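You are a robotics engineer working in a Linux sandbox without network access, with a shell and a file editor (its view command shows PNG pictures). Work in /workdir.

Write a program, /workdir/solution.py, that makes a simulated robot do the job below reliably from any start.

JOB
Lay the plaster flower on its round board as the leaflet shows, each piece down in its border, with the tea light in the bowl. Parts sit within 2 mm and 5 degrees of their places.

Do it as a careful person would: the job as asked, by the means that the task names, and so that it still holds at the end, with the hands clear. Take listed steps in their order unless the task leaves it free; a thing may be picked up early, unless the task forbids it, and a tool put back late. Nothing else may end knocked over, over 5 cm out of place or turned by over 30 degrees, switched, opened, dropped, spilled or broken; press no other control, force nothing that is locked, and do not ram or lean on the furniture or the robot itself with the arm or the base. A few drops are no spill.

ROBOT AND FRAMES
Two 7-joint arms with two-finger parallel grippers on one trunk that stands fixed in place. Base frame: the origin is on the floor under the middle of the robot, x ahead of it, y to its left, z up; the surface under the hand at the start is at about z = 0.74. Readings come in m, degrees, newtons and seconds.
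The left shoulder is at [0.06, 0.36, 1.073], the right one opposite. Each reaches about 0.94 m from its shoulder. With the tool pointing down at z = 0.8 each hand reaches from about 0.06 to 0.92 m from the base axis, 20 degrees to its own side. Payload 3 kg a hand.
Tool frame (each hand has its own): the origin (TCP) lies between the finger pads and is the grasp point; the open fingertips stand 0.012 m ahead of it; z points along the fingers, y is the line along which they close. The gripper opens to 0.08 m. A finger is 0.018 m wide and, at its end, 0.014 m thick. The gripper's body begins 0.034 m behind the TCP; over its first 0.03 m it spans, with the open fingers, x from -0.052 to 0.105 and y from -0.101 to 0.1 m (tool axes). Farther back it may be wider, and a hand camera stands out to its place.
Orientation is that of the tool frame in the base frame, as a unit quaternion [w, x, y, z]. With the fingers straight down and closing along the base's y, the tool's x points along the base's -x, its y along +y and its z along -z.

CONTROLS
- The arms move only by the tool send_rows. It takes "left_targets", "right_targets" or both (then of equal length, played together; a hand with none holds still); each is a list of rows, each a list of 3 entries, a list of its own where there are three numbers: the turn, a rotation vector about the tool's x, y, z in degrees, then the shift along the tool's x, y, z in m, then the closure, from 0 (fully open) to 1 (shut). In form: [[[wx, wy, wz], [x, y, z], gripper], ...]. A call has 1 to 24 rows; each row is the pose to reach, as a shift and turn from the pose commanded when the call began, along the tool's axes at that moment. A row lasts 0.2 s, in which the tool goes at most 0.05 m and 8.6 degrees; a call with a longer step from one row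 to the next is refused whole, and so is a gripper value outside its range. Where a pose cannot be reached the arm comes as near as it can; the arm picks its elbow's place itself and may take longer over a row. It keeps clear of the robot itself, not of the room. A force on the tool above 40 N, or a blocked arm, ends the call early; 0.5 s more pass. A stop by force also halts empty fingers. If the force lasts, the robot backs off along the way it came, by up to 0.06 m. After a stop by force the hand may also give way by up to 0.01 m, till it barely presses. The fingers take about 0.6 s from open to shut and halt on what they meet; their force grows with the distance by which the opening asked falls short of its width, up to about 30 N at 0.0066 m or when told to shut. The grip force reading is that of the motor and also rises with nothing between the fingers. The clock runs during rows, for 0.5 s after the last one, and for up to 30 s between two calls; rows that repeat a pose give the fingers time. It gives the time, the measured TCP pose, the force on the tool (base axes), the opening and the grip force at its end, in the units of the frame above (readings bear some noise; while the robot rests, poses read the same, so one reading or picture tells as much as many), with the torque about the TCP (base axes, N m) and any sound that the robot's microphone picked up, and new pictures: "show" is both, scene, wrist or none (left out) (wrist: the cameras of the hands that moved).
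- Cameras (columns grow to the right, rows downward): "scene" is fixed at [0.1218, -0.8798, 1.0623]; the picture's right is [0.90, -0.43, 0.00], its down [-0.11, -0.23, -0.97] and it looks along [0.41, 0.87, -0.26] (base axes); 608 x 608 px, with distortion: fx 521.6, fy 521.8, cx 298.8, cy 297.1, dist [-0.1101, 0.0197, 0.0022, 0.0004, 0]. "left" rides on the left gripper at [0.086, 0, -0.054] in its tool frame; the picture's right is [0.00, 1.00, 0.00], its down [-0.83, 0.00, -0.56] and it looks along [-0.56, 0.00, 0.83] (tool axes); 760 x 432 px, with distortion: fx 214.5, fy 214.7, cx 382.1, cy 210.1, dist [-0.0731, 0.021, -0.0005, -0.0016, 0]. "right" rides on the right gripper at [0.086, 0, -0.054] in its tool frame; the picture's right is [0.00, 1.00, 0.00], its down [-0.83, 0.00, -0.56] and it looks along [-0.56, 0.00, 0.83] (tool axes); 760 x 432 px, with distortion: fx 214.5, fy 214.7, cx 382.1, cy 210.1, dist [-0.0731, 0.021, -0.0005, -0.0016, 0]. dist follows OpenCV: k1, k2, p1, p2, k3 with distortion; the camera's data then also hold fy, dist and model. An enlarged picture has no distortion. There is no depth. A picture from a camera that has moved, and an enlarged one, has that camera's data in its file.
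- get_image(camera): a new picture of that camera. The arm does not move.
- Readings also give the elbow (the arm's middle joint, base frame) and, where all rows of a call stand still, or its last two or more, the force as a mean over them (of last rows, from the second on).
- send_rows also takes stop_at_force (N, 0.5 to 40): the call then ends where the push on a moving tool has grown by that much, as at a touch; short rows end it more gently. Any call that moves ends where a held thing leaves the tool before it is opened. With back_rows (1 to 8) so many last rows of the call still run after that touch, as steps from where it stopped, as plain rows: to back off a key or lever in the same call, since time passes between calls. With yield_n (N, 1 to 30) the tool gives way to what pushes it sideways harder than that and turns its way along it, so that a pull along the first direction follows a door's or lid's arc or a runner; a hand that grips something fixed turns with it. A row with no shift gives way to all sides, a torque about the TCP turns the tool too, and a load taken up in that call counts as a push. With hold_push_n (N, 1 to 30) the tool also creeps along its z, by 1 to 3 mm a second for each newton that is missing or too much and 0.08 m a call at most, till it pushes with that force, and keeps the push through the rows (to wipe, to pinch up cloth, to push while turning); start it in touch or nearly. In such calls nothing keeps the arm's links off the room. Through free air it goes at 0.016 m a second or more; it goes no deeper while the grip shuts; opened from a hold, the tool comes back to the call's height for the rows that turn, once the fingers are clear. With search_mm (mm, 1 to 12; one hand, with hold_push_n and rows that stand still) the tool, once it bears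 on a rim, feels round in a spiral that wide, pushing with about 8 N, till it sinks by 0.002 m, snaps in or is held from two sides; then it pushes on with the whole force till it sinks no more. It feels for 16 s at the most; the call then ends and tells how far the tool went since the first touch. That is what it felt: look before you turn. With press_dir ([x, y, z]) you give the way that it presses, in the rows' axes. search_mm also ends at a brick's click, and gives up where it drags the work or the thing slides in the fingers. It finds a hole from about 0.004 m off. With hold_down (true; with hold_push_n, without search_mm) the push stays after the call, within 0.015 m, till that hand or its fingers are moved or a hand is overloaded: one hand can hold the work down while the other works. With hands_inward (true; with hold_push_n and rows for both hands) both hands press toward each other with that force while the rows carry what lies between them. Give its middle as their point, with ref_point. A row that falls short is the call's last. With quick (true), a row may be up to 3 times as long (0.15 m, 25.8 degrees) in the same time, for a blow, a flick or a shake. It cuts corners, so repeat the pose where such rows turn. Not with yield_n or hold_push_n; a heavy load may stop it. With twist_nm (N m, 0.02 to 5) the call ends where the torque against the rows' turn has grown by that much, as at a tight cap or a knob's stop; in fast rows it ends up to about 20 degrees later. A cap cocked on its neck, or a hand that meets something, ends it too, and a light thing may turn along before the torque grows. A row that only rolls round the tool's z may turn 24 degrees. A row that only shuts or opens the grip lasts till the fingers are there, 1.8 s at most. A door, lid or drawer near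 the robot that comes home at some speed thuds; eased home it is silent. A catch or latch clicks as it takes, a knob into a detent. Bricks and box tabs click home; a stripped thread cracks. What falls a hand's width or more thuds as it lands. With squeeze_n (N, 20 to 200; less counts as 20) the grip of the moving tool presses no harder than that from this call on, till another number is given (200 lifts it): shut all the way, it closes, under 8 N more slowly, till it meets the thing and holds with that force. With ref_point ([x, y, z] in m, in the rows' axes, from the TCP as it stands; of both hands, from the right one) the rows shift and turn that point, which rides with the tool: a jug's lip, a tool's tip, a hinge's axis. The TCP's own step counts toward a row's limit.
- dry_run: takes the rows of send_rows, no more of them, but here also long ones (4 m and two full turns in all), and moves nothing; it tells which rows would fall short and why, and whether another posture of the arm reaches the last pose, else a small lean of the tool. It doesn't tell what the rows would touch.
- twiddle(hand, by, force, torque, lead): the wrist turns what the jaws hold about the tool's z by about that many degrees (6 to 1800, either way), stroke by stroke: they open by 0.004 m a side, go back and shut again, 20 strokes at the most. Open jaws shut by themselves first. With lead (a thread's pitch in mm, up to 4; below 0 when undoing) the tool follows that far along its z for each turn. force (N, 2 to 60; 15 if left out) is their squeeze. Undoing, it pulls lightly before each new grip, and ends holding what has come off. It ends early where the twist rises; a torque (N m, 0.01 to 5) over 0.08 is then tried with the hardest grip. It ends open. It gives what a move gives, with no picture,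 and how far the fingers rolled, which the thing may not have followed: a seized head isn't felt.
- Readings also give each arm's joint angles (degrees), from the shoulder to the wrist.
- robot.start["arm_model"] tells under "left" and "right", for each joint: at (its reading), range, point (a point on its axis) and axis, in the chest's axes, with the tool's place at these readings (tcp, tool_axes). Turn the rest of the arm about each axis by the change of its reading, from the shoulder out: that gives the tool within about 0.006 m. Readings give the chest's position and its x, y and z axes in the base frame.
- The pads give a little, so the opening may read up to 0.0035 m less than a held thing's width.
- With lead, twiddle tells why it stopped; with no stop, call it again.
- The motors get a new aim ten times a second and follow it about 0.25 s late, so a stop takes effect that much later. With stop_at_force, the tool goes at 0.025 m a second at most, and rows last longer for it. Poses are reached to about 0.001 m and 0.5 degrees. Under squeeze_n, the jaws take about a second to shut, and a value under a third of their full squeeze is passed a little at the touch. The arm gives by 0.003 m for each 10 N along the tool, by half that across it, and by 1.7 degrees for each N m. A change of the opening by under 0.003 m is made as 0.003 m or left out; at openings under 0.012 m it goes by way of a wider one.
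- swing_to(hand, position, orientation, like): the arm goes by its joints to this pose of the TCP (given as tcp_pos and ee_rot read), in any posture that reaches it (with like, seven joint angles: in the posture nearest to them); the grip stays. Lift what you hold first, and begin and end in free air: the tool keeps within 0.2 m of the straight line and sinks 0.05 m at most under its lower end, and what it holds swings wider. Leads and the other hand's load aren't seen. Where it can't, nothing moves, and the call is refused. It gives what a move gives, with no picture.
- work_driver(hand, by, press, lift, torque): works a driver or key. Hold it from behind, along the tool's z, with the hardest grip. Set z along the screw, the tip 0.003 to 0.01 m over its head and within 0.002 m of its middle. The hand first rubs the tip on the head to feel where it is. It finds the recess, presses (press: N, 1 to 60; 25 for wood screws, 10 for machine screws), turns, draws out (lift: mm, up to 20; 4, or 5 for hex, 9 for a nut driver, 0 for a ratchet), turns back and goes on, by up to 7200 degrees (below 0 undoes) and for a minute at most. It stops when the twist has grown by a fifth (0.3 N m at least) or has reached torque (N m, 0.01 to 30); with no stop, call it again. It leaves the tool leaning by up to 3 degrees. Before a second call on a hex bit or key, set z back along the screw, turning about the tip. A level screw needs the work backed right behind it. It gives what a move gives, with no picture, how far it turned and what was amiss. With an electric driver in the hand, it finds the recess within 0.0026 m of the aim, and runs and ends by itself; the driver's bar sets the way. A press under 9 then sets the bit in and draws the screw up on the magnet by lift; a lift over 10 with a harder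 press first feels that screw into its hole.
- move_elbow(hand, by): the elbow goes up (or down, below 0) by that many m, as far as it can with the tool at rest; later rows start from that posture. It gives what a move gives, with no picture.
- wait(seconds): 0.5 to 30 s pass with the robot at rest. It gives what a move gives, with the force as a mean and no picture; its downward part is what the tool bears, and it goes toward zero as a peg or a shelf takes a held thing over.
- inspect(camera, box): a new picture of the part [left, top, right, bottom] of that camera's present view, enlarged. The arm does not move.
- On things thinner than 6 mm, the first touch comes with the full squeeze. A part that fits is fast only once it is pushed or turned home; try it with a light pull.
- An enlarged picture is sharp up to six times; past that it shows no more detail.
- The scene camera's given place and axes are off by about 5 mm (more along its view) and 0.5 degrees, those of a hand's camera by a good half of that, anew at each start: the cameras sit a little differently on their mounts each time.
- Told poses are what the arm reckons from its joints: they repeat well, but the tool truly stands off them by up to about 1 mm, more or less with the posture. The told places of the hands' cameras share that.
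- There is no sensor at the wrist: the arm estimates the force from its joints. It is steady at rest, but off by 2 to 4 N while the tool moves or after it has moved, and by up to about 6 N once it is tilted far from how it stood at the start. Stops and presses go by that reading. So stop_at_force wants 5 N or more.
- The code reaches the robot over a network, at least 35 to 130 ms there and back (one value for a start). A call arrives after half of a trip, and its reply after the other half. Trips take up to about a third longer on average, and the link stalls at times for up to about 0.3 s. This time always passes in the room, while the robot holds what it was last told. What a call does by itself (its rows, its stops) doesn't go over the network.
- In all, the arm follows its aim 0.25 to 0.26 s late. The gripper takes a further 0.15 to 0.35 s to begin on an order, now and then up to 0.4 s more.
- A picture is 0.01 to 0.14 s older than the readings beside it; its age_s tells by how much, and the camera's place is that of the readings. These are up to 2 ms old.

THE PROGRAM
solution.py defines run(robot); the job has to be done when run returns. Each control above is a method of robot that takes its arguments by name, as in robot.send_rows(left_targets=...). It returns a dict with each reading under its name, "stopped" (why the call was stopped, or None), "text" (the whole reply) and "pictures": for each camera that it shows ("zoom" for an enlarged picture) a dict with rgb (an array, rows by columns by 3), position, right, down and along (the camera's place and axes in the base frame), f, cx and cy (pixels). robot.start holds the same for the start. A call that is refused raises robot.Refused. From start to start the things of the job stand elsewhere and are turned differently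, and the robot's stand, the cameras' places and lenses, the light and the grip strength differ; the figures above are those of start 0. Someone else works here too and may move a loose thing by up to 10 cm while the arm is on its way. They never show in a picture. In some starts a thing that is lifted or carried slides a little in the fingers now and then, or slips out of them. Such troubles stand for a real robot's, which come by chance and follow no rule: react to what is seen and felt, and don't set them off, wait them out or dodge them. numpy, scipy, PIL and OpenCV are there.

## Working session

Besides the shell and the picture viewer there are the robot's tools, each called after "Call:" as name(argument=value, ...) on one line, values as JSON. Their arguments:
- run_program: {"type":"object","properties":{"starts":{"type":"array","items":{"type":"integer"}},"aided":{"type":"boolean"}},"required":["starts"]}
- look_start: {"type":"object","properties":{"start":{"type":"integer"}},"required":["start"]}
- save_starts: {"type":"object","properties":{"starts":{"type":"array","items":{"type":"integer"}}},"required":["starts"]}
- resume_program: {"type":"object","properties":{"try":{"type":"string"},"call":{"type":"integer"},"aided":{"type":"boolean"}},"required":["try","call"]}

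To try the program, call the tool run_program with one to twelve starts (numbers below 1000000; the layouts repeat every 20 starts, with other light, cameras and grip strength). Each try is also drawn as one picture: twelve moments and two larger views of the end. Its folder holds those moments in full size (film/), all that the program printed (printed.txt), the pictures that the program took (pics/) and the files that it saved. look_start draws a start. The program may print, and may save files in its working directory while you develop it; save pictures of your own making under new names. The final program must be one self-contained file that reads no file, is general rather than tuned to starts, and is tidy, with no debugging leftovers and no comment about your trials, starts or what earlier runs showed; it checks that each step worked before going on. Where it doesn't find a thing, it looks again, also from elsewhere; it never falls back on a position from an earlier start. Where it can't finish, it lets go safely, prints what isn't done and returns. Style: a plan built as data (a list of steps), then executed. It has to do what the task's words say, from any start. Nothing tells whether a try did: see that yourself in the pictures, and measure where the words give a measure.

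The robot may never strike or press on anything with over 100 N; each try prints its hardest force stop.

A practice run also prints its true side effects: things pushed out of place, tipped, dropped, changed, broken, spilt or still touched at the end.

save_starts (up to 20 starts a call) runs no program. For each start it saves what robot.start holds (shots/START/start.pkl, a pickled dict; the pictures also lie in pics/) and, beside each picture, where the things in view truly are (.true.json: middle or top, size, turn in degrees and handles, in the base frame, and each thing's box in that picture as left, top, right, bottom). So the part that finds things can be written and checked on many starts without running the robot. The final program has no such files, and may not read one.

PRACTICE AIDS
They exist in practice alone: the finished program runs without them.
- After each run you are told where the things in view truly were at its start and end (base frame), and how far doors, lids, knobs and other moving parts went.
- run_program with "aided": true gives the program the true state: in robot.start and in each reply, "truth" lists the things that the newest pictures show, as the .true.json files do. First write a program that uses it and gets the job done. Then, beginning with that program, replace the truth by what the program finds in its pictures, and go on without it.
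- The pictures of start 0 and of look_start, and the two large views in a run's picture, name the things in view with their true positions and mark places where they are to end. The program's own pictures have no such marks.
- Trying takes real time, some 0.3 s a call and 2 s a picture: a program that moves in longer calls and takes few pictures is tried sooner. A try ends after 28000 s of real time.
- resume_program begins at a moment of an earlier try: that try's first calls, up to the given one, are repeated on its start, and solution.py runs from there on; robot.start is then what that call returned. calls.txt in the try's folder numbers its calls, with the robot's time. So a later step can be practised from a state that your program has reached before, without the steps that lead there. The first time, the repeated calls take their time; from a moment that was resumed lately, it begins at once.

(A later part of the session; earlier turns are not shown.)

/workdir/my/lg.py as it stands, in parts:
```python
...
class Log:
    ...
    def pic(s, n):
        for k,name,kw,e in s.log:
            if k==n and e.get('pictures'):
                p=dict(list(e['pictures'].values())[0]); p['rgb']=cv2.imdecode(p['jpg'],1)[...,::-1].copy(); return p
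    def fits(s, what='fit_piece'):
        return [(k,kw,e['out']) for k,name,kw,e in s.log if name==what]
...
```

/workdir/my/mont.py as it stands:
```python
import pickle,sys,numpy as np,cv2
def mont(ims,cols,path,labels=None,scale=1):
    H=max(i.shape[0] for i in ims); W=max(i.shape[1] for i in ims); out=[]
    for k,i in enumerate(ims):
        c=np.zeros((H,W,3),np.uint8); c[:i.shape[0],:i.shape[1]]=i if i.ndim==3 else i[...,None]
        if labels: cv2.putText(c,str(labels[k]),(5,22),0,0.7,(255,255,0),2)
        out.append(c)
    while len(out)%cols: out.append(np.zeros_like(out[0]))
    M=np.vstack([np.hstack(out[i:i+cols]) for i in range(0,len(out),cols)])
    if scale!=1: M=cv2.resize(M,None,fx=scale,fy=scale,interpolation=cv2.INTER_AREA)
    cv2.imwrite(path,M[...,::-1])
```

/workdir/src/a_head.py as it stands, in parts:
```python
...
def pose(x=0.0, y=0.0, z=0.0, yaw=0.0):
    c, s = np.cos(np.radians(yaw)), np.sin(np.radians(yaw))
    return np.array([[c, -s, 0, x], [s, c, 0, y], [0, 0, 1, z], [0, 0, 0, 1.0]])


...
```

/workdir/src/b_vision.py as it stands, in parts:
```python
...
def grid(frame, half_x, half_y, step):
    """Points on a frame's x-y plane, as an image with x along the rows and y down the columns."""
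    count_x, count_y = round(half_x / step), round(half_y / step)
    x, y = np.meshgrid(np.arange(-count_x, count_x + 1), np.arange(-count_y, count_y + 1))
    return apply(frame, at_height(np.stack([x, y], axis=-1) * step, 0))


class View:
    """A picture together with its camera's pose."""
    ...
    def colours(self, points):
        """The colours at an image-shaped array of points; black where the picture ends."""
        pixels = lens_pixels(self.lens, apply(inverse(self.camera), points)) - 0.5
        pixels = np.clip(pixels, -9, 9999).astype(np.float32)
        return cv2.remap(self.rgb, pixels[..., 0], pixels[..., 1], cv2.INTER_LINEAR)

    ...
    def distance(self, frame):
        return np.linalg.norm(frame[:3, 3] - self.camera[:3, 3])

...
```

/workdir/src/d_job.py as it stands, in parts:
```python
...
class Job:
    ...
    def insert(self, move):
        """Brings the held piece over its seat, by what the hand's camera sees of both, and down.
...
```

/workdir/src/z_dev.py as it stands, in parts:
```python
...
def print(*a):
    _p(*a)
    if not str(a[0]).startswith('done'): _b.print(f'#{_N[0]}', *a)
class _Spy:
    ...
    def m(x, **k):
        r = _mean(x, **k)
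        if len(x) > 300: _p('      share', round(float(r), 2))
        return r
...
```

Call:
run_program(starts=[20,22,25,40])

```text
start 20: the program ran to its end; ended at 929 s after 550 calls; force stops 0; side effects: none; picture: runs/015_start20/film.png
truly, at the start (base frame, m): flower board middle [0.541, -0.016, 0.749], turned -93.0 degrees; pink plaster petal middle [0.469, 0.254, 0.749], turned -9.0 degrees; orange plaster petal middle [0.689, -0.3, 0.749], turned 77.0 degrees; pink plaster petal middle [0.582, 0.348, 0.749], turned 80.0 degrees; orange plaster petal middle [0.424, -0.293, 0.749], turned -168.0 degrees; pink plaster petal middle [0.671, 0.23, 0.749], turned 142.0 degrees; orange plaster petal middle [0.392, -0.387, 0.749], turned 83.0 degrees; green plaster leaf middle [0.349, -0.17, 0.749], turned 109.0 degrees; yellow plaster leaf middle [0.347, 0.206, 0.749], turned 80.0 degrees; green plaster leaf middle [0.484, -0.377, 0.749], turned -82.0 degrees; yellow plaster leaf middle [0.591, 0.219, 0.749], turned 29.0 degrees; green plaster leaf middle [0.66, -0.385, 0.749], turned 17.0 degrees; yellow plaster leaf middle [0.445, 0.348, 0.749], turned -166.0 degrees; lamp bowl middle [0.713, 0.443, 0.751], turned 150.0 degrees; tea light middle [0.58, -0.29, 0.749], turned 2.0 degrees; leaflet middle [0.845, 0.037, 0.873], turned -93.0 degrees
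truly, at the end (base frame, m): flower board middle [0.541, -0.017, 0.749], turned -93.0 degrees; pink plaster petal middle [0.538, -0.088, 0.761], turned -93.0 degrees; orange plaster petal middle [0.544, 0.054, 0.761], turned 87.0 degrees; pink plaster petal middle [0.604, 0.016, 0.761], turned 27.0 degrees; orange plaster petal middle [0.478, -0.049, 0.761], turned -153.0 degrees; pink plaster petal middle [0.482, 0.022, 0.761], turned 147.0 degrees; orange plaster petal middle [0.6, -0.055, 0.761], turned -33.0 degrees; green plaster leaf middle [0.592, -0.115, 0.761], turned 118.0 degrees; yellow plaster leaf middle [0.482, -0.109, 0.761], turned 57.0 degrees; green plaster leaf middle [0.431, -0.012, 0.761], turned 177.0 degrees; yellow plaster leaf middle [0.65, -0.021, 0.761], turned -2.0 degrees; green plaster leaf middle [0.6, 0.076, 0.761], turned 57.0 degrees; yellow plaster leaf middle [0.491, 0.082, 0.761], turned 117.0 degrees; lamp bowl middle [0.541, -0.016, 0.763], turned 64.0 degrees; tea light middle [0.541, -0.017, 0.775], turned 11.0 degrees
#56 TIP lamp bowl to 73
#87 TIP pink petal to 73
#89 trouble: the fingers met something beside the pink petal
#160 TIP orange petal to 73
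#240 TIP green leaf to 73
#264 one green leaf lies askew
#265 TIP green leaf to 152
#271 trouble: the right arm fell short
#292 one green leaf lies askew
#365 TIP yellow leaf to 73
#390 one yellow leaf lies askew
#467 TIP tea light to 73
#502 one tea light lies askew
#550 the flower is laid

start 22: the program ran to its end; ended at 1054 s after 594 calls; force stops 0; side effects: none; picture: runs/015_start22/film.png
truly, at the start (base frame, m): flower board middle [0.421, 0.04, 0.749], turned 84.0 degrees; pink plaster petal middle [0.29, 0.439, 0.749], turned -128.0 degrees; orange plaster petal middle [0.641, -0.288, 0.749], turned -153.0 degrees; pink plaster petal middle [0.239, 0.268, 0.749], turned -82.0 degrees; orange plaster petal middle [0.326, -0.293, 0.749], turned -151.0 degrees; pink plaster petal middle [0.475, 0.347, 0.749], turned 133.0 degrees; orange plaster petal middle [0.368, -0.371, 0.749], turned -163.0 degrees; green plaster leaf middle [0.416, -0.218, 0.749], turned 32.0 degrees; yellow plaster leaf middle [0.347, 0.288, 0.749], turned -57.0 degrees; green plaster leaf middle [0.491, -0.268, 0.749], turned -60.0 degrees; yellow plaster leaf middle [0.473, 0.246, 0.749], turned -29.0 degrees; green plaster leaf middle [0.507, -0.172, 0.749], turned 10.0 degrees; yellow plaster leaf middle [0.6, 0.36, 0.749], turned 115.0 degrees; lamp bowl middle [0.44, 0.46, 0.751], turned 28.0 degrees; tea light middle [0.582, -0.385, 0.749], turned 86.0 degrees; leaflet middle [0.731, 0.012, 0.873], turned -89.0 degrees
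truly, at the end (base frame, m): flower board middle [0.421, 0.04, 0.749], turned 84.0 degrees; pink plaster petal middle [0.478, -0.001, 0.761], turned -36.0 degrees; orange plaster petal middle [0.414, -0.031, 0.761], turned -96.0 degrees; pink plaster petal middle [0.356, 0.011, 0.761], turned -156.0 degrees; orange plaster petal middle [0.485, 0.069, 0.761], turned 24.0 degrees; pink plaster petal middle [0.428, 0.111, 0.761], turned 84.0 degrees; orange plaster petal middle [0.364, 0.082, 0.761], turned 144.0 degrees; green plaster leaf middle [0.376, 0.14, 0.761], turned 114.0 degrees; yellow plaster leaf middle [0.466, -0.06, 0.761], turned -66.0 degrees; green plaster leaf middle [0.53, 0.029, 0.761], turned -6.0 degrees; yellow plaster leaf middle [0.311, 0.051, 0.761], turned -6.0 degrees; green plaster leaf middle [0.356, -0.049, 0.761], turned 54.0 degrees; yellow plaster leaf middle [0.486, 0.13, 0.761], turned 54.0 degrees; lamp bowl middle [0.421, 0.04, 0.763], turned -21.0 degrees; tea light middle [0.421, 0.04, 0.775], turned 138.0 degrees
#55 TIP lamp bowl to 73
#91 TIP pink petal to 73
#168 TIP orange petal to 73
#191 one orange petal lies askew
#248 trouble: the left arm fell short
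#272 TIP green leaf to 73
#296 one green leaf lies askew
#297 TIP green leaf to 152
#322 one green leaf lies askew
#346 one green leaf lies askew
#424 TIP yellow leaf to 73
#448 one yellow leaf lies askew
#522 TIP tea light to 73
#545 one tea light lies askew
#594 the flower is laid

start 25: the program ran to its end; ended at 1206 s after 706 calls; force stops 0; side effects: none; picture: runs/015_start25/film.png
truly, at the start (base frame, m): flower board middle [0.545, -0.065, 0.749], turned -89.0 degrees; pink plaster petal middle [0.456, 0.18, 0.749], turned 130.0 degrees; orange plaster petal middle [0.442, -0.505, 0.749], turned -159.0 degrees; pink plaster petal middle [0.533, 0.308, 0.749], turned 63.0 degrees; orange plaster petal middle [0.635, -0.298, 0.749], turned -29.0 degrees; pink plaster petal middle [0.592, 0.408, 0.749], turned 55.0 degrees; orange plaster petal middle [0.539, -0.33, 0.749], turned 53.0 degrees; green plaster leaf middle [0.709, -0.424, 0.749], turned 137.0 degrees; yellow plaster leaf middle [0.361, 0.218, 0.749], turned 124.0 degrees; green plaster leaf middle [0.522, -0.409, 0.749], turned 56.0 degrees; yellow plaster leaf middle [0.351, -0.021, 0.749], turned -67.0 degrees; green plaster leaf middle [0.618, -0.472, 0.749], turned -110.0 degrees; yellow plaster leaf middle [0.541, 0.161, 0.749], turned -58.0 degrees; lamp bowl middle [0.636, 0.237, 0.751], turned 59.0 degrees; tea light middle [0.381, -0.359, 0.749], turned -160.0 degrees; leaflet middle [0.858, -0.114, 0.873], turned -94.0 degrees
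truly, at the end (base frame, m): flower board middle [0.545, -0.065, 0.749], turned -89.0 degrees; pink plaster petal middle [0.482, -0.03, 0.761], turned 150.0 degrees; orange plaster petal middle [0.484, -0.101, 0.761], turned -149.0 degrees; pink plaster petal middle [0.606, -0.028, 0.761], turned 31.0 degrees; orange plaster petal middle [0.607, -0.099, 0.761], turned -30.0 degrees; pink plaster petal middle [0.545, -0.135, 0.761], turned -89.0 degrees; orange plaster petal middle [0.544, 0.006, 0.761], turned 91.0 degrees; green plaster leaf middle [0.434, -0.066, 0.761], turned -179.0 degrees; yellow plaster leaf middle [0.654, -0.063, 0.761], turned 0.0 degrees; green plaster leaf middle [0.6, -0.16, 0.761], turned 121.0 degrees; yellow plaster leaf middle [0.49, -0.16, 0.761], turned -120.0 degrees; green plaster leaf middle [0.598, 0.031, 0.761], turned -119.0 degrees; yellow plaster leaf middle [0.489, 0.03, 0.761], turned -59.0 degrees; lamp bowl middle [0.545, -0.065, 0.763], turned 28.0 degrees; tea light middle [0.46, -0.409, 0.749], turned -165.0 degrees
right arm fell short
#610 a viewpoint is left out: the right arm fell short
#611 a viewpoint is left out: the right arm fell short
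#615 trouble: no tea light is to be seen
#616 a viewpoint is left out: the right arm fell short
#617 a viewpoint is left out: the right arm fell short
#622 a viewpoint is left out: the right arm fell short
#626 a viewpoint is left out: the right arm fell short
#627 a viewpoint is left out: the right arm fell short
#628 a viewpoint is left out: the right arm fell short
#632 a viewpoint is left out: the right arm fell short
#633 a viewpoint is left out: the right arm fell short
#634 a viewpoint is left out: the right arm fell short
#637 trouble: no tea light is to be seen
#638 a viewpoint is left out: the right arm fell short
#639 a viewpoint is left out: the right arm fell short
#644 a viewpoint is left out: the right arm fell short
#648 a viewpoint is left out: the right arm fell short
#649 a viewpoint is left out: the right arm fell short
#650 a viewpoint is left out: the right arm fell short
#655 a viewpoint is left out: the right arm fell short
#656 a viewpoint is left out: the right arm fell short
#657 a viewpoint is left out: the right arm fell short
#660 trouble: no tea light is to be seen
#661 a viewpoint is left out: the right arm fell short
#662 a viewpoint is left out: the right arm fell short
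#666 a viewpoint is left out: the right arm fell short
#670 a viewpoint is left out: the right arm fell short
#671 a viewpoint is left out: the right arm fell short
#672 a viewpoint is left out: the right arm fell short
#676 a viewpoint is left out: the right arm fell short
#677 a viewpoint is left out: the right arm fell short
#678 a viewpoint is left out: the right arm fell short
#681 trouble: no tea light is to be seen
#682 a viewpoint is left out: the right arm fell short
#683 a viewpoint is left out: the right arm fell short
#687 a viewpoint is left out: the right arm fell short
#691 a viewpoint is left out: the right arm fell short
#692 a viewpoint is left out: the right arm fell short
#693 a viewpoint is left out: the right arm fell short
#697 a viewpoint is left out: the right arm fell short
#698 a viewpoint is left out: the right arm fell short
#699 a viewpoint is left out: the right arm fell short
#702 trouble: no tea light is to be seen
#704 trouble: the right arm fell short
#705 trouble: the right arm fell short
#706 trouble: the right arm fell short
#706 not done: put the tea light in the bowl; take the hands clear

start 40: the program ran to its end; ended at 1338 s after 727 calls; force stops 0; side effects: none; picture: runs/015_start40/film.png
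truly, at the start (base frame, m): flower board middle [0.541, -0.016, 0.749], turned -93.0 degrees; pink plaster petal middle [0.469, 0.254, 0.749], turned -9.0 degrees; orange plaster petal middle [0.689, -0.3, 0.749], turned 77.0 degrees; pink plaster petal middle [0.582, 0.348, 0.749], turned 80.0 degrees; orange plaster petal middle [0.424, -0.293, 0.749], turned -168.0 degrees; pink plaster petal middle [0.671, 0.23, 0.749], turned 142.0 degrees; orange plaster petal middle [0.392, -0.387, 0.749], turned 83.0 degrees; green plaster leaf middle [0.349, -0.17, 0.749], turned 109.0 degrees; yellow plaster leaf middle [0.347, 0.206, 0.749], turned 80.0 degrees; green plaster leaf middle [0.484, -0.377, 0.749], turned -82.0 degrees; yellow plaster leaf middle [0.591, 0.219, 0.749], turned 29.0 degrees; green plaster leaf middle [0.66, -0.385, 0.749], turned 17.0 degrees; yellow plaster leaf middle [0.445, 0.348, 0.749], turned -166.0 degrees; lamp bowl middle [0.713, 0.443, 0.751], turned 150.0 degrees; tea light middle [0.58, -0.29, 0.749], turned 2.0 degrees; leaflet middle [0.845, 0.037, 0.873], turned -93.0 degrees
truly, at the end (base frame, m): flower board middle [0.541, -0.016, 0.749], turned -93.0 degrees; pink plaster petal middle [0.538, -0.087, 0.761], turned -93.0 degrees; orange plaster petal middle [0.6, -0.054, 0.761], turned -33.0 degrees; pink plaster petal middle [0.604, 0.016, 0.761], turned 26.0 degrees; orange plaster petal middle [0.478, -0.049, 0.761], turned -153.0 degrees; pink plaster petal middle [0.481, 0.022, 0.761], turned 148.0 degrees; orange plaster petal middle [0.545, 0.054, 0.761], turned 87.0 degrees; green plaster leaf middle [0.592, -0.115, 0.761], turned 117.0 degrees; yellow plaster leaf middle [0.491, 0.081, 0.761], turned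 118.0 degrees; green plaster leaf middle [0.431, -0.011, 0.761], turned -3.0 degrees; yellow plaster leaf middle [0.482, -0.109, 0.761], turned 57.0 degrees; green plaster leaf middle [0.6, 0.076, 0.761], turned 57.0 degrees; yellow plaster leaf middle [0.65, -0.022, 0.761], turned -3.0 degrees; lamp bowl middle [0.541, -0.017, 0.763], turned 107.0 degrees; tea light middle [0.541, -0.017, 0.775], turned -65.0 degrees
#55 TIP lamp bowl to 73
#86 TIP pink petal to 73
#160 TIP orange petal to 73
#201 trouble: the right arm was stopped: stopped in row 4 (right hand): the held thing left the tool; the commanded pose is now the measured one
#265 TIP green leaf to 73
#288 one green leaf lies askew
#308 trouble: the right arm fell short
#310 putting it down here: the right arm fell short
#380 TIP yellow leaf to 73
#405 one yellow leaf lies askew
#429 one yellow leaf lies askew
#449 trouble: the left arm fell short
#469 trouble: the left arm fell short
#471 putting it down here: the left arm fell short
#492 one yellow leaf lies askew
#558 trouble: the left arm fell short
#560 putting it down here: the left arm fell short
#581 one yellow leaf lies askew
#615 TIP tea light to 73
#679 one tea light lies askew
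#680 TIP tea light to 162
#727 the flower is laid
```

```bash
cd /workdir && grep -n -m12 -E "fell short|TIP tea|unwind|REFUSED" runs/015_start25/dev.txt | cut -c1-220; cat > my/short.py <<'EOF'
import sys; sys.path.insert(0,'/workdir/my')
from lg import *
import re
for a in sys.argv[1:]:
    run,k,*rest=a.split(':'); k=int(k); n=int(rest[0]) if rest else 3
    L=Log(run); print('==',run,k)
    for kk,name,kw,e in L.log:
        if k-n<=kk<=k and not name.startswith('fit_'):
            if name=='dry_run': print(kk,'dry',e['text'][:200]); continue
            h='left' if 'left_targets' in kw or kw.get('hand')=='left' or kw.get('camera')=='left' else 'right'
            extra=[l for l in e['text'].split('\n') if re.search('short|stop|limit|joint [0-9]',l)]
            print(kk,name,h,len(kw.get(h+'_targets',[])),e[h+'_tcp_pos'],e[h+'_joint angles'],str(extra)[:260])
EOF
python3 my/short.py 015_start20:271 015_start22:248 015_start40:308 015_start40:449 015_start40:558; python3 - <<'EOF'
import pickle
s=pickle.load(open('/workdir/runs/015_start25/log.pkl','rb'))[1]
for h in ('left','right'): print(h, s['arm_model'][h]['range'], s['arm_model'][h]['at'])
EOF
```

```text
186:   #273 t=474.6 unwind: right [-10.8, -23.6, -12.3, 145.1, -10.6, 72.3, -16.9] [ 380.  -520.5 1039.7] yaw 0.03 tilt 14.93
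216:   #323 t=579.6 unwind: right [-10.9, -23.5, -12.0, 145.1, -10.5, 72.3, -16.8] [ 380.2 -519.5 1039.3] yaw -0.10 tilt 15.06
244:   #369 t=669.5 unwind: right [-10.5, -23.5, -12.4, 145.1, -10.8, 72.4, -16.7] [ 379.5 -519.8 1039.8] yaw 0.13 tilt 15.06
312:   #471 t=857.6 unwind: left [6.6, -26.2, -28.3, 144.7, -17.2, 74.3, -10.5] [ 379.6  519.8 1040.3] yaw 0.12 tilt 15.06
344:TIP tea light to 73
358:trouble: the right arm fell short
360:putting it down here: the right arm fell short
363:trouble: the right arm fell short
364:a viewpoint is left out: the right arm fell short
365:a viewpoint is left out: the right arm fell short
369:a viewpoint is left out: the right arm fell short
371:a viewpoint is left out: the right arm fell short
== 015_start20 271
268 send_rows right 17 [0.4261, -0.3199, 0.7603] [103.7, -51.5, -123.6, 145.0, -29.2, 37.3, 70.5] []
269 send_rows right 3 [0.4261, -0.3199, 0.7602] [103.8, -51.5, -123.5, 144.9, -29.3, 37.6, 70.3] []
270 send_rows right 8 [0.4255, -0.3203, 0.8055] [96.5, -47.5, -114.2, 147.7, -25.0, 41.5, 70.5] []
271 send_rows right 13 [0.4834, -0.3684, 0.8096] [158.9, -14.0, -163.2, 148.9, -56.0, 20.4, 117.9] ['right hand out of reach, approached as far as the arm can: row 9 (row 9: joint 3, 7 at its end (1 is at the shoulder); short by 0.005 m and 4.0 degrees)']
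== 015_start22 248
245 send_rows right 3 [0.3802, -0.5195, 1.0402] [-52.3, -26.2, 27.3, 145.4, 4.3, 71.3, -30.5] []
246 dry every row is in reach
247 send_rows left 22 [0.529, -0.0058, 0.8818] [-86.1, -42.5, 120.6, 113.5, 40.9, 52.2, -89.3] []
248 send_rows left 13 [0.3269, -0.2899, 0.809] [-98.6, -47.9, 163.5, 88.7, 17.1, 45.7, -91.7] ['left hand out of reach, approached as far as the arm can: row 11 (row 11: the arm would meet the other arm; short by 0.012 m and 1.0 degrees)']
== 015_start40 308
305 send_rows right 7 [0.6612, -0.3854, 0.7598] [123.6, -63.5, -122.6, 108.3, -70.4, 53.1, 20.3] []
306 send_rows right 3 [0.6613, -0.3855, 0.7598] [123.6, -63.5, -122.6, 108.3, -70.4, 53.1, 20.2] []
307 send_rows right 8 [0.6615, -0.3849, 0.8051] [120.9, -60.0, -118.1, 109.8, -66.2, 56.7, 18.5] []
308 send_rows right 21 [0.606, 0.0576, 0.8047] [164.0, -98.7, -89.9, 88.2, -98.9, 89.6, 15.8] ['right hand out of reach, approached as far as the arm can: row 18 (row 18: joint 1, 2 at its end (1 is at the shoulder); short by 0.012 m and 1.0 degrees)']
== 015_start40 449
446 send_rows left 7 [0.3471, 0.2053, 0.7602] [138.8, -30.9, -129.9, 156.6, -84.4, 23.6, -11.9] []
447 send_rows left 3 [0.3471, 0.2053, 0.7601] [138.8, -30.9, -130.0, 156.5, -84.5, 23.6, -11.9] []
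448 send_rows left 8 [0.3467, 0.2061, 0.8047] [124.9, -20.3, -113.1, 162.5, -65.1, 20.5, -26.3] []
449 send_rows left 17 [0.4815, -0.0994, 0.8037] [163.7, -98.7, -92.0, 104.1, -99.0, 90.4, -34.0] ['left hand out of reach, approached as far as the arm can: row 15 (row 15: joint 1, 2 at its end (1 is at the shoulder); short by 0.009 m and 1.0 degrees)']
== 015_start40 558
555 send_rows left 7 [0.5913, 0.2193, 0.7601] [124.6, -81.3, -107.6, 118.3, -90.8, 70.4, -89.8] []
556 send_rows left 3 [0.5913, 0.2192, 0.76] [124.6, -81.3, -107.6, 118.2, -90.8, 70.5, -89.8] []
557 send_rows left 8 [0.5907, 0.2191, 0.8046] [122.9, -78.4, -103.0, 120.1, -86.0, 73.0, -90.0] []
558 send_rows left 17 [0.487, -0.1, 0.8053] [163.8, -98.6, -91.8, 103.3, -98.9, 90.2, -35.9] ['left hand out of reach, approached as far as the arm can: row 15 (row 15: joint 1, 2 at its end (1 is at the shoulder); short by 0.01 m and 1.0 degrees)']
left [[-164.0, 164.0], [-99.0, 99.0], [-164.0, 164.0], [6.0, 174.0], [-164.0, 164.0], [-33.0, 179.0], [-209.0, 119.0]] [22.61, 1.3, 6.25, 122.2, -0.2, 56.52, 28.96]
right [[-164.0, 164.0], [-99.0, 99.0], [-164.0, 164.0], [6.0, 174.0], [-164.0, 164.0], [-33.0, 179.0], [-209.0, 119.0]] [0.2, -9.18, 4.79, 138.37, 0.99, 50.78, 4.31]
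```

```bash
cd /workdir && sed -n 335,364p runs/015_start25/dev.txt | cut -c1-260; grep -m8 -n "^#5[0-9][0-9]" runs/015_start25/printed.txt; cat > my/joints.py <<'EOF'
import sys; sys.path.insert(0,'/workdir/my')
from lg import *
run,h,a,b=sys.argv[1:5]; L=Log(run)
for kk,name,kw,e in L.log:
    if int(a)<=kk<=int(b) and (h+'_targets' in kw or kw.get('hand')==h):
        if name=='dry_run': print(kk,'dry',e['text'][:150]); continue
        print(kk,len(kw.get(h+'_targets',[])),np.round(np.array(e[h+'_tcp_pos'])*1000).astype(int),np.round(e[h+'_joint angles']).astype(int),'elbow',np.round(np.array(e[h+'_elbow'])*1000).astype(int),[l[:200] for l in e['text'].split('\n') if 'short' in l])
EOF
python3 my/joints.py 015_start25 right 480 545 | cut -c1-300 | head -50
```

```text
   #503 t=905.2 see_board: [544.62 -64.49 752.02] yaw 0.57 tilt 0.14 n=10
   #504 t=905.2 look_for: yellow leaf [654.35 -63.47 762.04] yaw 0.58 tilt 0.09
   #504 t=905.2 see_held: grip [-0.52  0.15 19.96] [-0.38  0.87] yaw 0.11 off [-0.33 -0.02  9.97] yaw -0.07 tilt 0.10
   #506 t=909.7 lower: left 0.09 mm force [0.3, 0.4, 1.4] joints [39.3, 46.5, -14.0, 96.9, 16.1, 39.9, 16.2]
   #507 t=911.2 open_to: 38.0 -> 37.6 force 0.1
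   #509 t=913.2 see_board: [544.59 -64.91 752.22] yaw 0.64 tilt 0.03 n=17
   #510 t=913.2 look_for: yellow leaf [654.25 -63.35 752.06] yaw 0.48 tilt 0.28
   #510 t=913.2 sits: CHECK yellow leaf True [-0.54  0.35  0.  ] yaw -0.16 tilt 0.26
done: lay the yellow leaves
TIP tea light to 73
   #514 t=926.6 lower: left 0.22 mm force [-2.1, -0.8, -1.9] joints [-46.5, 21.2, 35.6, 156.6, 16.2, 23.6, -146.6]
   #515 t=928.7 shut_on: -> 36.5 force 21.3
   #518 t=937.8 lower: left 0.29 mm force [0.5, 0.2, 1.6] joints [5.2, 20.5, -1.7, 151.7, -99.9, 45.7, -10.2]
   #519 t=939.4 open_to: 47.0 -> 46.6 force 0.0
   #523 t=946.7 look_for: tea light None
   #523 t=946.7 scan: right 0 loose, tubs []
      share 0.94
      share 0.0
   #535 ASKEW tea light 4 spot [ 436. -432.] [ 433.97 -436.35  758.89] yaw 20.58 tilt 89.14
one tea light lies askew
   #536 t=961.8 choose: right tea light cost 4.89 RELAY from [ 433.97 -436.35  758.89] yaw 20.58 tilt 89.14 to [ 488.68 -366.92  748.6 ] yaw 78.40 tilt 27.14 w 37.7 hand [ 430.51 -426.56  762.65] yaw -70.55 tilt 25.00 -> [ 487.92 -365.56  759.54] yaw -61.11 ti
   #539 t=996.4 lower: left -0.15 mm force [0.7, 0.5, 2.1] joints [42.0, 38.7, -29.4, 134.4, 144.4, -12.2, -56.3]
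   #540 t=998.5 shut_on: -> 36.7 force 21.2
trouble: the right arm fell short
   #543 t=1004.4 shut_on: -> 36.7 force 19.2
putting it down here: the right arm fell short
   #545 t=1008.4 lower: left 1.12 mm force [-0.5, 0.7, 3.6] joints [-33.0, 40.5, 31.2, 119.3, 151.3, -30.5, -96.3]
   #546 t=1010.0 open_to: 46.7 -> 46.6 force 0.1
trouble: the right arm fell short
a viewpoint is left out: the right arm fell short
12:#512 TIP tea light to 73
13:#535 one tea light lies askew
14:#542 trouble: the right arm fell short
15:#544 putting it down here: the right arm fell short
16:#548 trouble: the right arm fell short
17:#549 a viewpoint is left out: the right arm fell short
18:#550 a viewpoint is left out: the right arm fell short
19:#555 a viewpoint is left out: the right arm fell shortTraceback (most recent call last):
  File "/workdir/my/joints.py", line 5, in <module>
    if int(a)<=kk<=int(b) and (h+'_targets' in kw or kw.get('hand')==h):
                                                     ^^^^^^^^^^^^^^^^^
ValueError: The truth value of an array with more than one element is ambiguous. Use a.any() or a.all()
```

```bash
cd /workdir && sed -i "s/if int(a)<=kk<=int(b) and (/if int(a)<=kk<=int(b) and not name.startswith('fit_') and (/" my/joints.py && python3 my/joints.py 015_start25 right 512 556 | cut -c1-290; echo; python3 my/joints.py 015_start40 right 262 309 | cut -c1-200
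```

```text
512 dry every row is in reach
513 21 [ 383 -364  804] [ -51   10   43  158   25   32 -151] elbow [ 175 -415 1374] []
514 16 [ 383 -363  760] [ -46   21   36  157   16   24 -147] elbow [ 216 -455 1343] []
515 3 [ 383 -363  760] [ -46   21   36  157   16   24 -147] elbow [ 217 -455 1343] []
516 8 [ 383 -364  805] [ -52   10   43  158   24   33 -150] elbow [ 175 -415 1373] []
517 14 [ 429 -426  814] [  5  11  -2 156 -95  45 -18] elbow [ 199 -351 1368] []
518 13 [ 430 -426  768] [   5   20   -2  152 -100   46  -10] elbow [ 248 -346 1340] []
519 3 [ 430 -426  768] [   5   20   -2  152 -100   46  -10] elbow [ 248 -346 1340] []
520 8 [ 429 -426  817] [  5  10  -2 156 -94  45 -19] elbow [ 195 -351 1370] []
521 22 [ 400 -421  980] [ -6 -29  -5 162  -3  47   2] elbow [ -20 -358 1390] []
524 dry every row is in reach
525 15 [ 432 -361  870] [-14  -6  14 162   3  23  83] elbow [ 113 -352 1395] []
527 dry every row is in reach
528 13 [ 386 -410  870] [ -9 -12   1 169   1  23  12] elbow [  77 -362 1399] []
530 dry every row is in reach
531 13 [ 386 -480  870] [ -6  -9 -16 166  -6  23 -60] elbow [  86 -386 1398] []
533 dry every row is in reach
534 13 [ 459 -498  870] [   0    2  -19  152    1   26 -129] elbow [ 149 -387 1386] []
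536 dry every row is in reach
537 22 [ 436 -438  818] [ 39  22 -34 142 144  -6 -95] elbow [ 230 -282 1341] []
538 7 [ 429 -426  808] [ 41  30 -29 136 144 -18 -61] elbow [ 255 -247 1309] []
539 16 [ 430 -427  762] [ 42  39 -29 134 144 -12 -56] elbow [ 276 -220 1274] []
540 3 [ 430 -427  762] [ 42  39 -29 134 144 -12 -56] elbow [ 276 -220 1274] []
541 8 [ 431 -427  808] [ 40  30 -28 136 142 -19 -58] elbow [ 256 -249 1310] []
542 13 [ 459 -400  806] [ -27   33   24  120  164  -33 -106] elbow [ 285 -437 1297] ['right hand out of reach, approached as far as the arm can: row 6 (row 6: joint 5, 6 at its end (1 is at the shoulder); short by 0.007 m and 5.0 degrees)']
543 3 [ 459 -400  805] [ -27   33   24  120  164  -33 -106] elbow [ 285 -436 1297] []
544 9 [ 457 -399  803] [ -29   34   25  119  165  -33 -109] elbow [ 285 -446 1293] ['right hand out of reach, approached as far as the arm can: row 2 (row 2: joint 5, 6 at its end (1 is at the shoulder); short by 0.002 m and 5.0 degrees)']
545 11 [ 457 -399  765] [-33  40  31 119 151 -30 -96] elbow [ 301 -465 1267] []
546 3 [ 457 -399  764] [-33  41  31 119 151 -30 -96] elbow [ 301 -465 1267] []
547 8 [ 456 -398  812] [ -31   32   27  121  164  -33 -107] elbow [ 278 -446 1300] []
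548 7 [ 456 -398  812] [ -31   32   27  121  164  -33 -107] elbow [ 278 -446 1300] ['right hand out of reach, approached as far as the arm can: row 1 (row 1: joint 5, 6 at its end (1 is at the shoulder); short by 0.006 m and 1.0 degrees)']
549 13 [ 453 -398  818] [ -32   31   28  122  164  -33 -109] elbow [ 272 -445 1306] ['right hand out of reach, approached as far as the arm can: row 2 (row 2: joint 5, 6 at its end (1 is at the shoulder); short by 0.013 m and 4.0 degrees)']
550 13 [ 452 -400  821] [ -32   31   29  122  164  -33 -110] elbow [ 270 -447 1307] ['right hand out of reach, approached as far as the arm can: row 1 (row 1: joint 5, 6 at its end (1 is at the shoulder); short by 0.005 m and 1.0 degrees)']
555 13 [ 453 -400  823] [ -33   30   29  122  163  -33 -111] elbow [ 268 -446 1309] ['right hand out of reach, approached as far as the arm can: row 1 (row 1: joint 5, 6 at its end (1 is at the shoulder); short by 0.006 m and 1.0 degrees)']

264 6 [608 -58 805] [ 149  -76 -107  104  -80   71  101] elbow [ 369 -454 1124] []
265 dry every row is in reach
266 21 [ 485 -382  804] [  81  -77 -108  141  -72   54  -60] elbow [  87 -682 1117] []
267 16 [ 484 -384  760] [  84  -79 -114  139  -78   51  -60] elbow [ 100 -683 1101] []
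268 3 [ 484 -383  760] [  84  -79 -114  139  -78   51  -60] elbow [ 100 -683 1101] []
269 8 [ 484 -382  805] [  80  -77 -108  142  -73   54  -60] elbow [  86 -682 1118] []
270 14 [ 453 -300  818] [ 134  -47 -110  142  -87   92  -15] elbow [ 288 -486 1270] []
271 13 [ 453 -300  773] [ 139  -52 -118  140  -92   92  -12] elbow [ 313 -482 1239] []
272 3 [ 453 -300  773] [ 139  -52 -118  140  -92   92  -12] elbow [ 313 -482 1239] []
273 8 [ 453 -300  823] [ 133  -46 -109  143  -86   92  -15] elbow [ 285 -486 1273] []
274 18 [ 423 -304  981] [ 76 -56 -66 154 -54  70  41] elbow [  72 -616 1275] []
277 dry every row is in reach
278 15 [ 456 -233  870] [109 -19 -97 151 -38  32 112] elbow [ 174 -441 1368] []
280 dry every row is in reach
281 13 [ 414 -295  870] [ 84 -33 -85 159 -58  40  52] elbow [ 124 -534 1342] []
283 dry every row is in reach
284 13 [ 453 -360  870] [ 83 -47 -92 152 -67  52 -18] elbow [ 112 -601 1287] []
286 dry every row is in reach
287 13 [ 528 -352  870] [ 97 -57 -97 138 -71  62 -81] elbow [ 173 -619 1236] []
289 dry every row is in reach
290 10 [ 482 -295  803] [ 122  -46 -110  141  -85   68  -25] elbow [ 257 -529 1271] []
291 16 [ 483 -294  758] [ 128  -51 -118  139  -91   68  -21] elbow [ 283 -530 1241] []
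292 3 [ 483 -295  758] [ 128  -51 -118  138  -91   68  -21] elbow [ 283 -529 1241] []
293 8 [ 483 -295  803] [ 122  -46 -110  141  -84   68  -25] elbow [ 258 -529 1270] []
294 12 [ 518 -232  804] [ 106  -72 -112  138  -78   40  -32] elbow [ 219 -637 1143] []
295 13 [ 518 -232  759] [ 110  -74 -118  135  -84   37  -31] elbow [ 234 -632 1121] []
296 3 [ 518 -232  758] [ 110  -74 -118  135  -84   36  -31] elbow [ 234 -632 1121] []
297 8 [ 518 -232  808] [ 106  -71 -111  138  -78   40  -32] elbow [ 218 -636 1147] []
298 14 [ 489 -240  981] [ 96 -46 -77 141 -51  65  37] elbow [ 162 -564 1307] []
301 dry every row is in reach
302 12 [ 662 -384  804] [ 121  -60 -118  110  -66   56   19] elbow [ 273 -573 1198] []
304 6 [ 662 -384  776] [ 123  -62 -121  109  -69   54   19] elbow [ 281 -574 1182] []
305 7 [ 661 -385  760] [ 124  -64 -123  108  -70   53   20] elbow [ 285 -574 1174] []
306 3 [ 661 -386  760] [ 124  -64 -123  108  -70   53   20] elbow [ 285 -574 1174] []
307 8 [ 662 -385  805] [ 121  -60 -118  110  -66   57   18] elbow [ 273 -574 1197] []
308 21 [606  58 805] [164 -99 -90  88 -99  90  16] elbow [ 383 -367 1025] ['right hand out of reach, approached as far as the arm can: row 18 (row 18: joint 1, 2 at its end (1 is at the shoulder); sho
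309 3 [606  57 805] [164 -99 -90  88 -99  90  16] elbow [ 383 -367 1026] []
```

```bash
cd /workdir && sed -n '/TIP tea light to 73/,$p' runs/015_start40/dev.txt | cut -c1-170 | grep -E "tea|TIP|share" | head -40; cat > my/teaviews.py <<'EOF'
import sys; sys.path.insert(0,'/workdir/my')
from lg import *
ims=[];lab=[]
for a in sys.argv[1:]:
    run,lo,hi=a.split(':'); L=Log(run)
    for k,kw,o in L.fits():
        if kw['kind']=='tea light' and o is not None and int(lo)<=k<=int(hi):
            v=View(L.pic(k),kw['camera'])
            im=v.colours(grid(o@pose(z=0.0174),0.024,0.024,0.0002))
            ims.append((im*255).astype(np.uint8)); lab.append(k)
mont(ims,6,'/workdir/my/m.png',lab)
EOF
python3 my/teaviews.py 015_start40:0:9999
```

```text
TIP tea light to 73
   #630 t=1130.3 look_for: tea light None
   #631 t=1130.3 look_for: tea light None
   #632 t=1130.3 look_for: tea light None
   #633 t=1130.3 look_for: tea light None
      share 0.01
   #645 ASKEW tea light 4 spot [263.5 202.5] None
      share -0.05
   #658 ASKEW tea light 4 spot [289. 243.] None
   #667 t=1241.3 look_for: tea light None
      share 0.96
      share 0.01
   #679 ASKEW tea light 4 spot [ 517.  -352.5] [ 497.65 -344.89  758.97] yaw -46.30 tilt 89.25
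one tea light lies askew
TIP tea light to 162
   #691 t=1299.3 look_for: tea light [ 405.81 -361.7   737.37] yaw 0.02 tilt 2.10
   #692 t=1299.3 choose: right tea light cost 0.11 direct from [ 405.11 -362.21  740.  ] yaw 0.02 tilt 0.00 to [541.3  -16.01 766.  ] yaw 27.69 tilt 0.00 w 38.0 hand [ 40
   #694 t=1303.5 look_for: tea light [ 405.73 -362.11  739.4 ] yaw 0.02 tilt 0.12
   #701 t=1316.1 look_for: tea light [541.02 -14.26 793.32] yaw 27.79 tilt 1.13
   #704 t=1318.3 look_for: tea light [541.93 -16.22 778.86] yaw 27.80 tilt 0.33
   #710 t=1326.8 look_for: tea light [541.8  -16.21 765.51] yaw 117.69 tilt 0.48
   #710 t=1326.8 sits: CHECK tea light True [-0.3   1.06  0.  ] yaw -0.00 tilt 0.33
done: put the tea light in the bowl
   #726 t=1329.7 look_for: tea light [542.08 -16.43 765.69] yaw 117.61 tilt 1.51
   #726 t=1329.7 sits: CHECK tea light True [0.26 0.29 0.  ] yaw 0.00 tilt 1.52
```

View /workdir/my/m.png

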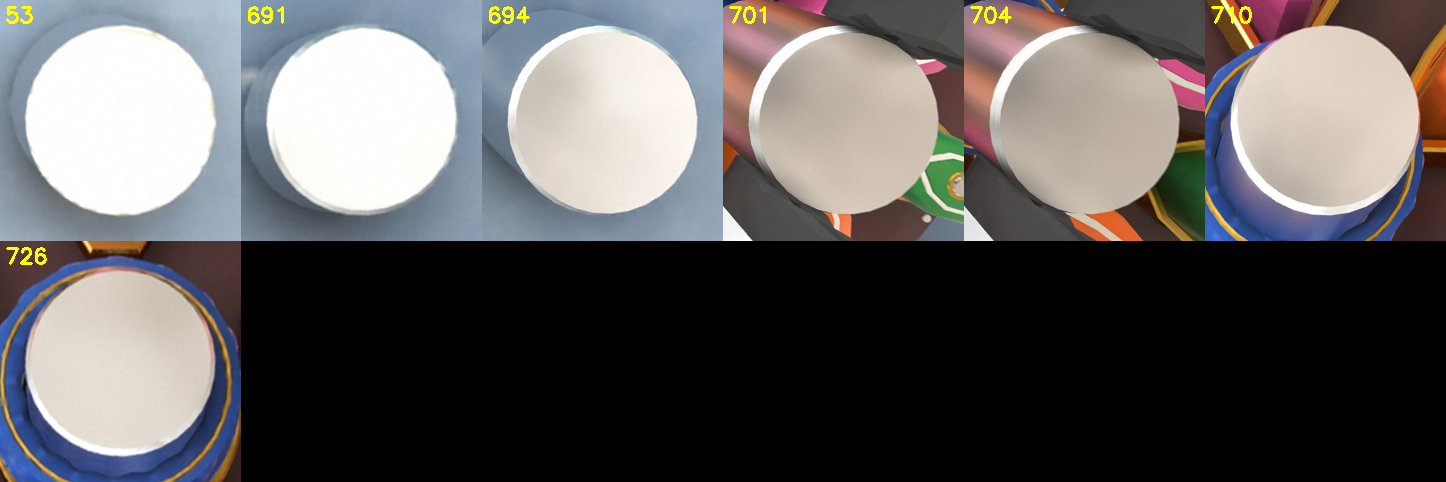

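```bash
cd /workdir && cat > my/teaviews2.py <<'EOF'
import sys,os,pickle; sys.path.insert(0,'/workdir/my')
from lg import *
out=[]
for run in sorted(os.listdir('/workdir/runs')):
    if run[:3] not in ('009','010','013','015') or not os.path.exists(f'/workdir/runs/{run}/log.pkl'): continue
    L=Log(run)
    for k,kw,o in L.fits():
        if kw['kind']=='tea light' and o is not None and 'hand' in kw:
            v=View(L.pic(k),kw['camera']); top=o@pose(z=0.0174)
            out.append((run,k,v.distance(o),kw['opening'],o[2,3],v.colours(grid(top,0.02,0.02,0.0002)), run=='015_start40' and k>685))
pickle.dump(out,open('/workdir/my/tea.pkl','wb')); print(len(out))
ims=[];lab=[]
seen=set()
for run,k,d,op,z,im,up in out:
    key=(run,'t' if z<0.745 else 'h' if op<0.04 else 'b')
    if d<0.16 and key not in seen and key[1]!='b' and run[:3]!='009':
        seen.add(key); ims.append(cv2.resize((im*255).astype(np.uint8),(150,150),interpolation=cv2.INTER_AREA)); lab.append(run[-2:]+key[1])
mont(ims,10,'/workdir/my/m.png',lab)
EOF
python3 my/teaviews2.py
```

```text
284
```

View /workdir/my/m.png

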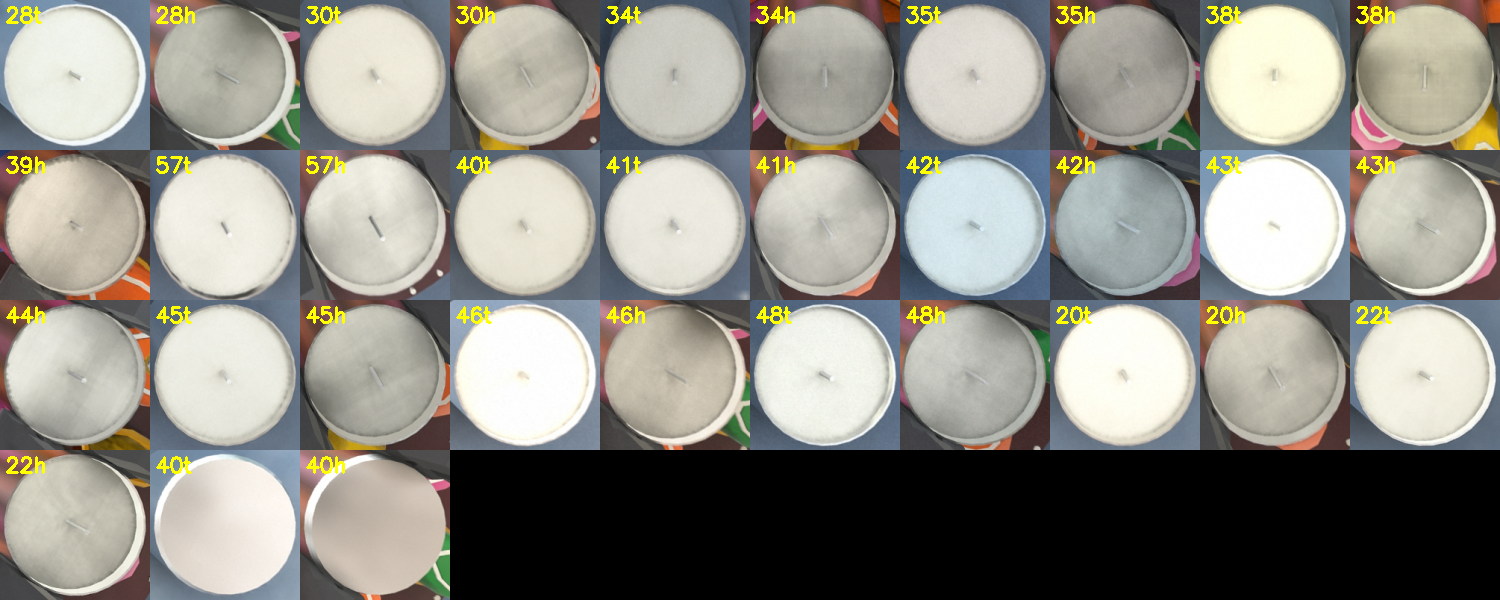

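```bash
cd /workdir && cat > /tmp/w.py <<'EOF'
import pickle,numpy as np,cv2
D=pickle.load(open('/workdir/my/tea.pkl','rb'))
def m(im):
    g=im.mean(2); step=0.0002
    det=abs(cv2.GaussianBlur(g,(0,0),0.0003/step)-cv2.GaussianBlur(g,(0,0),0.0012/step))
    y,x=np.indices(g.shape)-100; r=np.hypot(x,y)*step
    return det[r<0.004].max(), det[(r>0.007)&(r<0.011)].std(), np.median(g[r<0.01])
from collections import defaultdict
G=defaultdict(list)
for run,k,d,op,z,im,up in D:
    key=('UP' if up else 'ok', 'far' if d>0.16 else 't' if z<0.745 else 'h' if op<0.04 else 'b')
    G[key].append((*m(im),run,k,d))
for key,v in sorted(G.items()):
    v.sort(); print(key,len(v))
    for e in v[:4]+v[-1:]: print('    %.4f noise %.4f level %.2f'%e[:3],*e[3:5],'%.2f'%e[5])
EOF
python3 /tmp/w.py
```

```text
('UP', 'b') 1
    0.0041 noise 0.0009 level 0.81 015_start40 710 0.13
    0.0041 noise 0.0009 level 0.81 015_start40 710 0.13
('UP', 'far') 2
    0.0031 noise 0.0006 level 1.00 015_start40 691 0.31
    0.0051 noise 0.0010 level 0.86 015_start40 726 0.29
    0.0051 noise 0.0010 level 0.86 015_start40 726 0.29
('UP', 'h') 2
    0.0040 noise 0.0010 level 0.68 015_start40 704 0.11
    0.0043 noise 0.0010 level 0.72 015_start40 701 0.11
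    0.0043 noise 0.0010 level 0.72 015_start40 701 0.11
('UP', 't') 1
    0.0050 noise 0.0011 level 0.89 015_start40 694 0.14
    0.0050 noise 0.0011 level 0.89 015_start40 694 0.14
('ok', 'b') 21
    0.0484 noise 0.0023 level 0.83 010_start28 338 0.14
    0.0542 noise 0.0022 level 0.92 013_start41 358 0.14
    0.0589 noise 0.0021 level 0.87 010_start34 345 0.14
    0.0599 noise 0.0020 level 0.80 010_start35 349 0.13
    0.2301 noise 0.0023 level 0.88 010_start39 338 0.14
('ok', 'far') 74
    0.0038 noise 0.0006 level 1.00 013_start40 53 0.38
    0.0088 noise 0.0008 level 1.00 015_start20 54 0.39
    0.0090 noise 0.0006 level 1.00 015_start40 53 0.38
    0.0281 noise 0.0007 level 1.00 015_start20 549 0.29
    0.3569 noise 0.0013 level 1.00 013_start46 397 0.74
('ok', 'h') 144
    0.0316 noise 0.0029 level 0.70 009_start28 596 0.12
    0.0362 noise 0.0029 level 0.60 009_start28 645 0.12
    0.0370 noise 0.0035 level 0.69 009_start28 616 0.12
    0.0399 noise 0.0030 level 0.65 009_start28 565 0.12
    0.2146 noise 0.0032 level 0.84 010_start57 388 0.11
('ok', 't') 39
    0.0576 noise 0.0005 level 1.00 009_start30 460 0.15
    0.0690 noise 0.0014 level 0.92 009_start28 630 0.15
    0.0734 noise 0.0007 level 0.99 009_start30 438 0.14
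    0.0794 noise 0.0011 level 0.91 013_start45 336 0.15
    0.2745 noise 0.0005 level 1.00 009_start57 605 0.15
```

```bash
cd /workdir && cat > /tmp/j.py <<'EOF'
import sys,os; sys.path.insert(0,'/workdir/my')
from lg import *
for run in sorted(os.listdir('/workdir/runs')):
    if run[:3] not in ('010','013'): continue
    L=Log(run); s=run
    for h in ('left','right'):
        J=np.array([e[h+'_joint angles'] for k,n,kw,e in L.log if n=='send_rows' and h+'_targets' in kw])
        s+=f"  {h[0]} j1 {abs(J[:,0]).max():4.0f} j3 {abs(J[:,2]).max():4.0f} j5 {abs(J[:,4]).max():4.0f} j6 {J[:,5].min():4.0f} n>75:{((abs(J[:,0])>75)|(abs(J[:,2])>75)).sum():3d}/{len(J)}"
    print(s)
EOF
python3 /tmp/j.py
```

```text
010_start28  l j1   33 j3   47 j5   58 j6   -3 n>75:  0/98  r j1   52 j3   45 j5   50 j6    0 n>75:  0/96
010_start30  l j1   64 j3   28 j5  130 j6    3 n>75:  0/128  r j1   69 j3   47 j5   46 j6   -5 n>75:  0/107
010_start34  l j1  145 j3  146 j5   88 j6   -2 n>75: 54/111  r j1   81 j3   52 j5   42 j6   -1 n>75:  1/87
010_start35  l j1   61 j3   36 j5   50 j6   -3 n>75:  0/98  r j1   55 j3   40 j5   44 j6   -2 n>75:  0/97
010_start38  l j1   49 j3   35 j5   38 j6    2 n>75:  0/100  r j1   46 j3   48 j5   58 j6   -2 n>75:  0/103
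010_start39  l j1   63 j3   64 j5   78 j6   12 n>75:  0/87  r j1   55 j3   54 j5   65 j6   -4 n>75:  0/109
010_start57  l j1   35 j3   31 j5   35 j6   15 n>75:  0/132  r j1   37 j3   37 j5   40 j6    0 n>75:  0/98
013_start40  l j1  135 j3  108 j5   49 j6   -1 n>75:  8/167  r j1   59 j3   63 j5   61 j6    2 n>75:  0/162
013_start41  l j1   70 j3   56 j5   65 j6    2 n>75:  0/87  r j1  134 j3  120 j5   68 j6   -3 n>75:  2/117
013_start42  l j1   72 j3   58 j5   66 j6    6 n>75:  0/99  r j1  137 j3  148 j5   66 j6   13 n>75: 52/103
013_start43  l j1  145 j3  127 j5   75 j6    6 n>75:  2/110  r j1   53 j3   50 j5   59 j6   16 n>75:  0/99
013_start44  l j1   52 j3   38 j5   26 j6   -1 n>75:  0/95  r j1  101 j3  148 j5   89 j6    7 n>75: 65/116
013_start45  l j1   44 j3   31 j5   34 j6   -1 n>75:  0/90  r j1   49 j3   39 j5   29 j6   -1 n>75:  0/113
013_start46  l j1   48 j3   32 j5   37 j6   -1 n>75:  0/91  r j1   50 j3   39 j5   63 j6    1 n>75:  0/126
013_start48  l j1   37 j3   47 j5   58 j6   -3 n>75:  0/124  r j1   52 j3   52 j5   50 j6    0 n>75:  0/104
```

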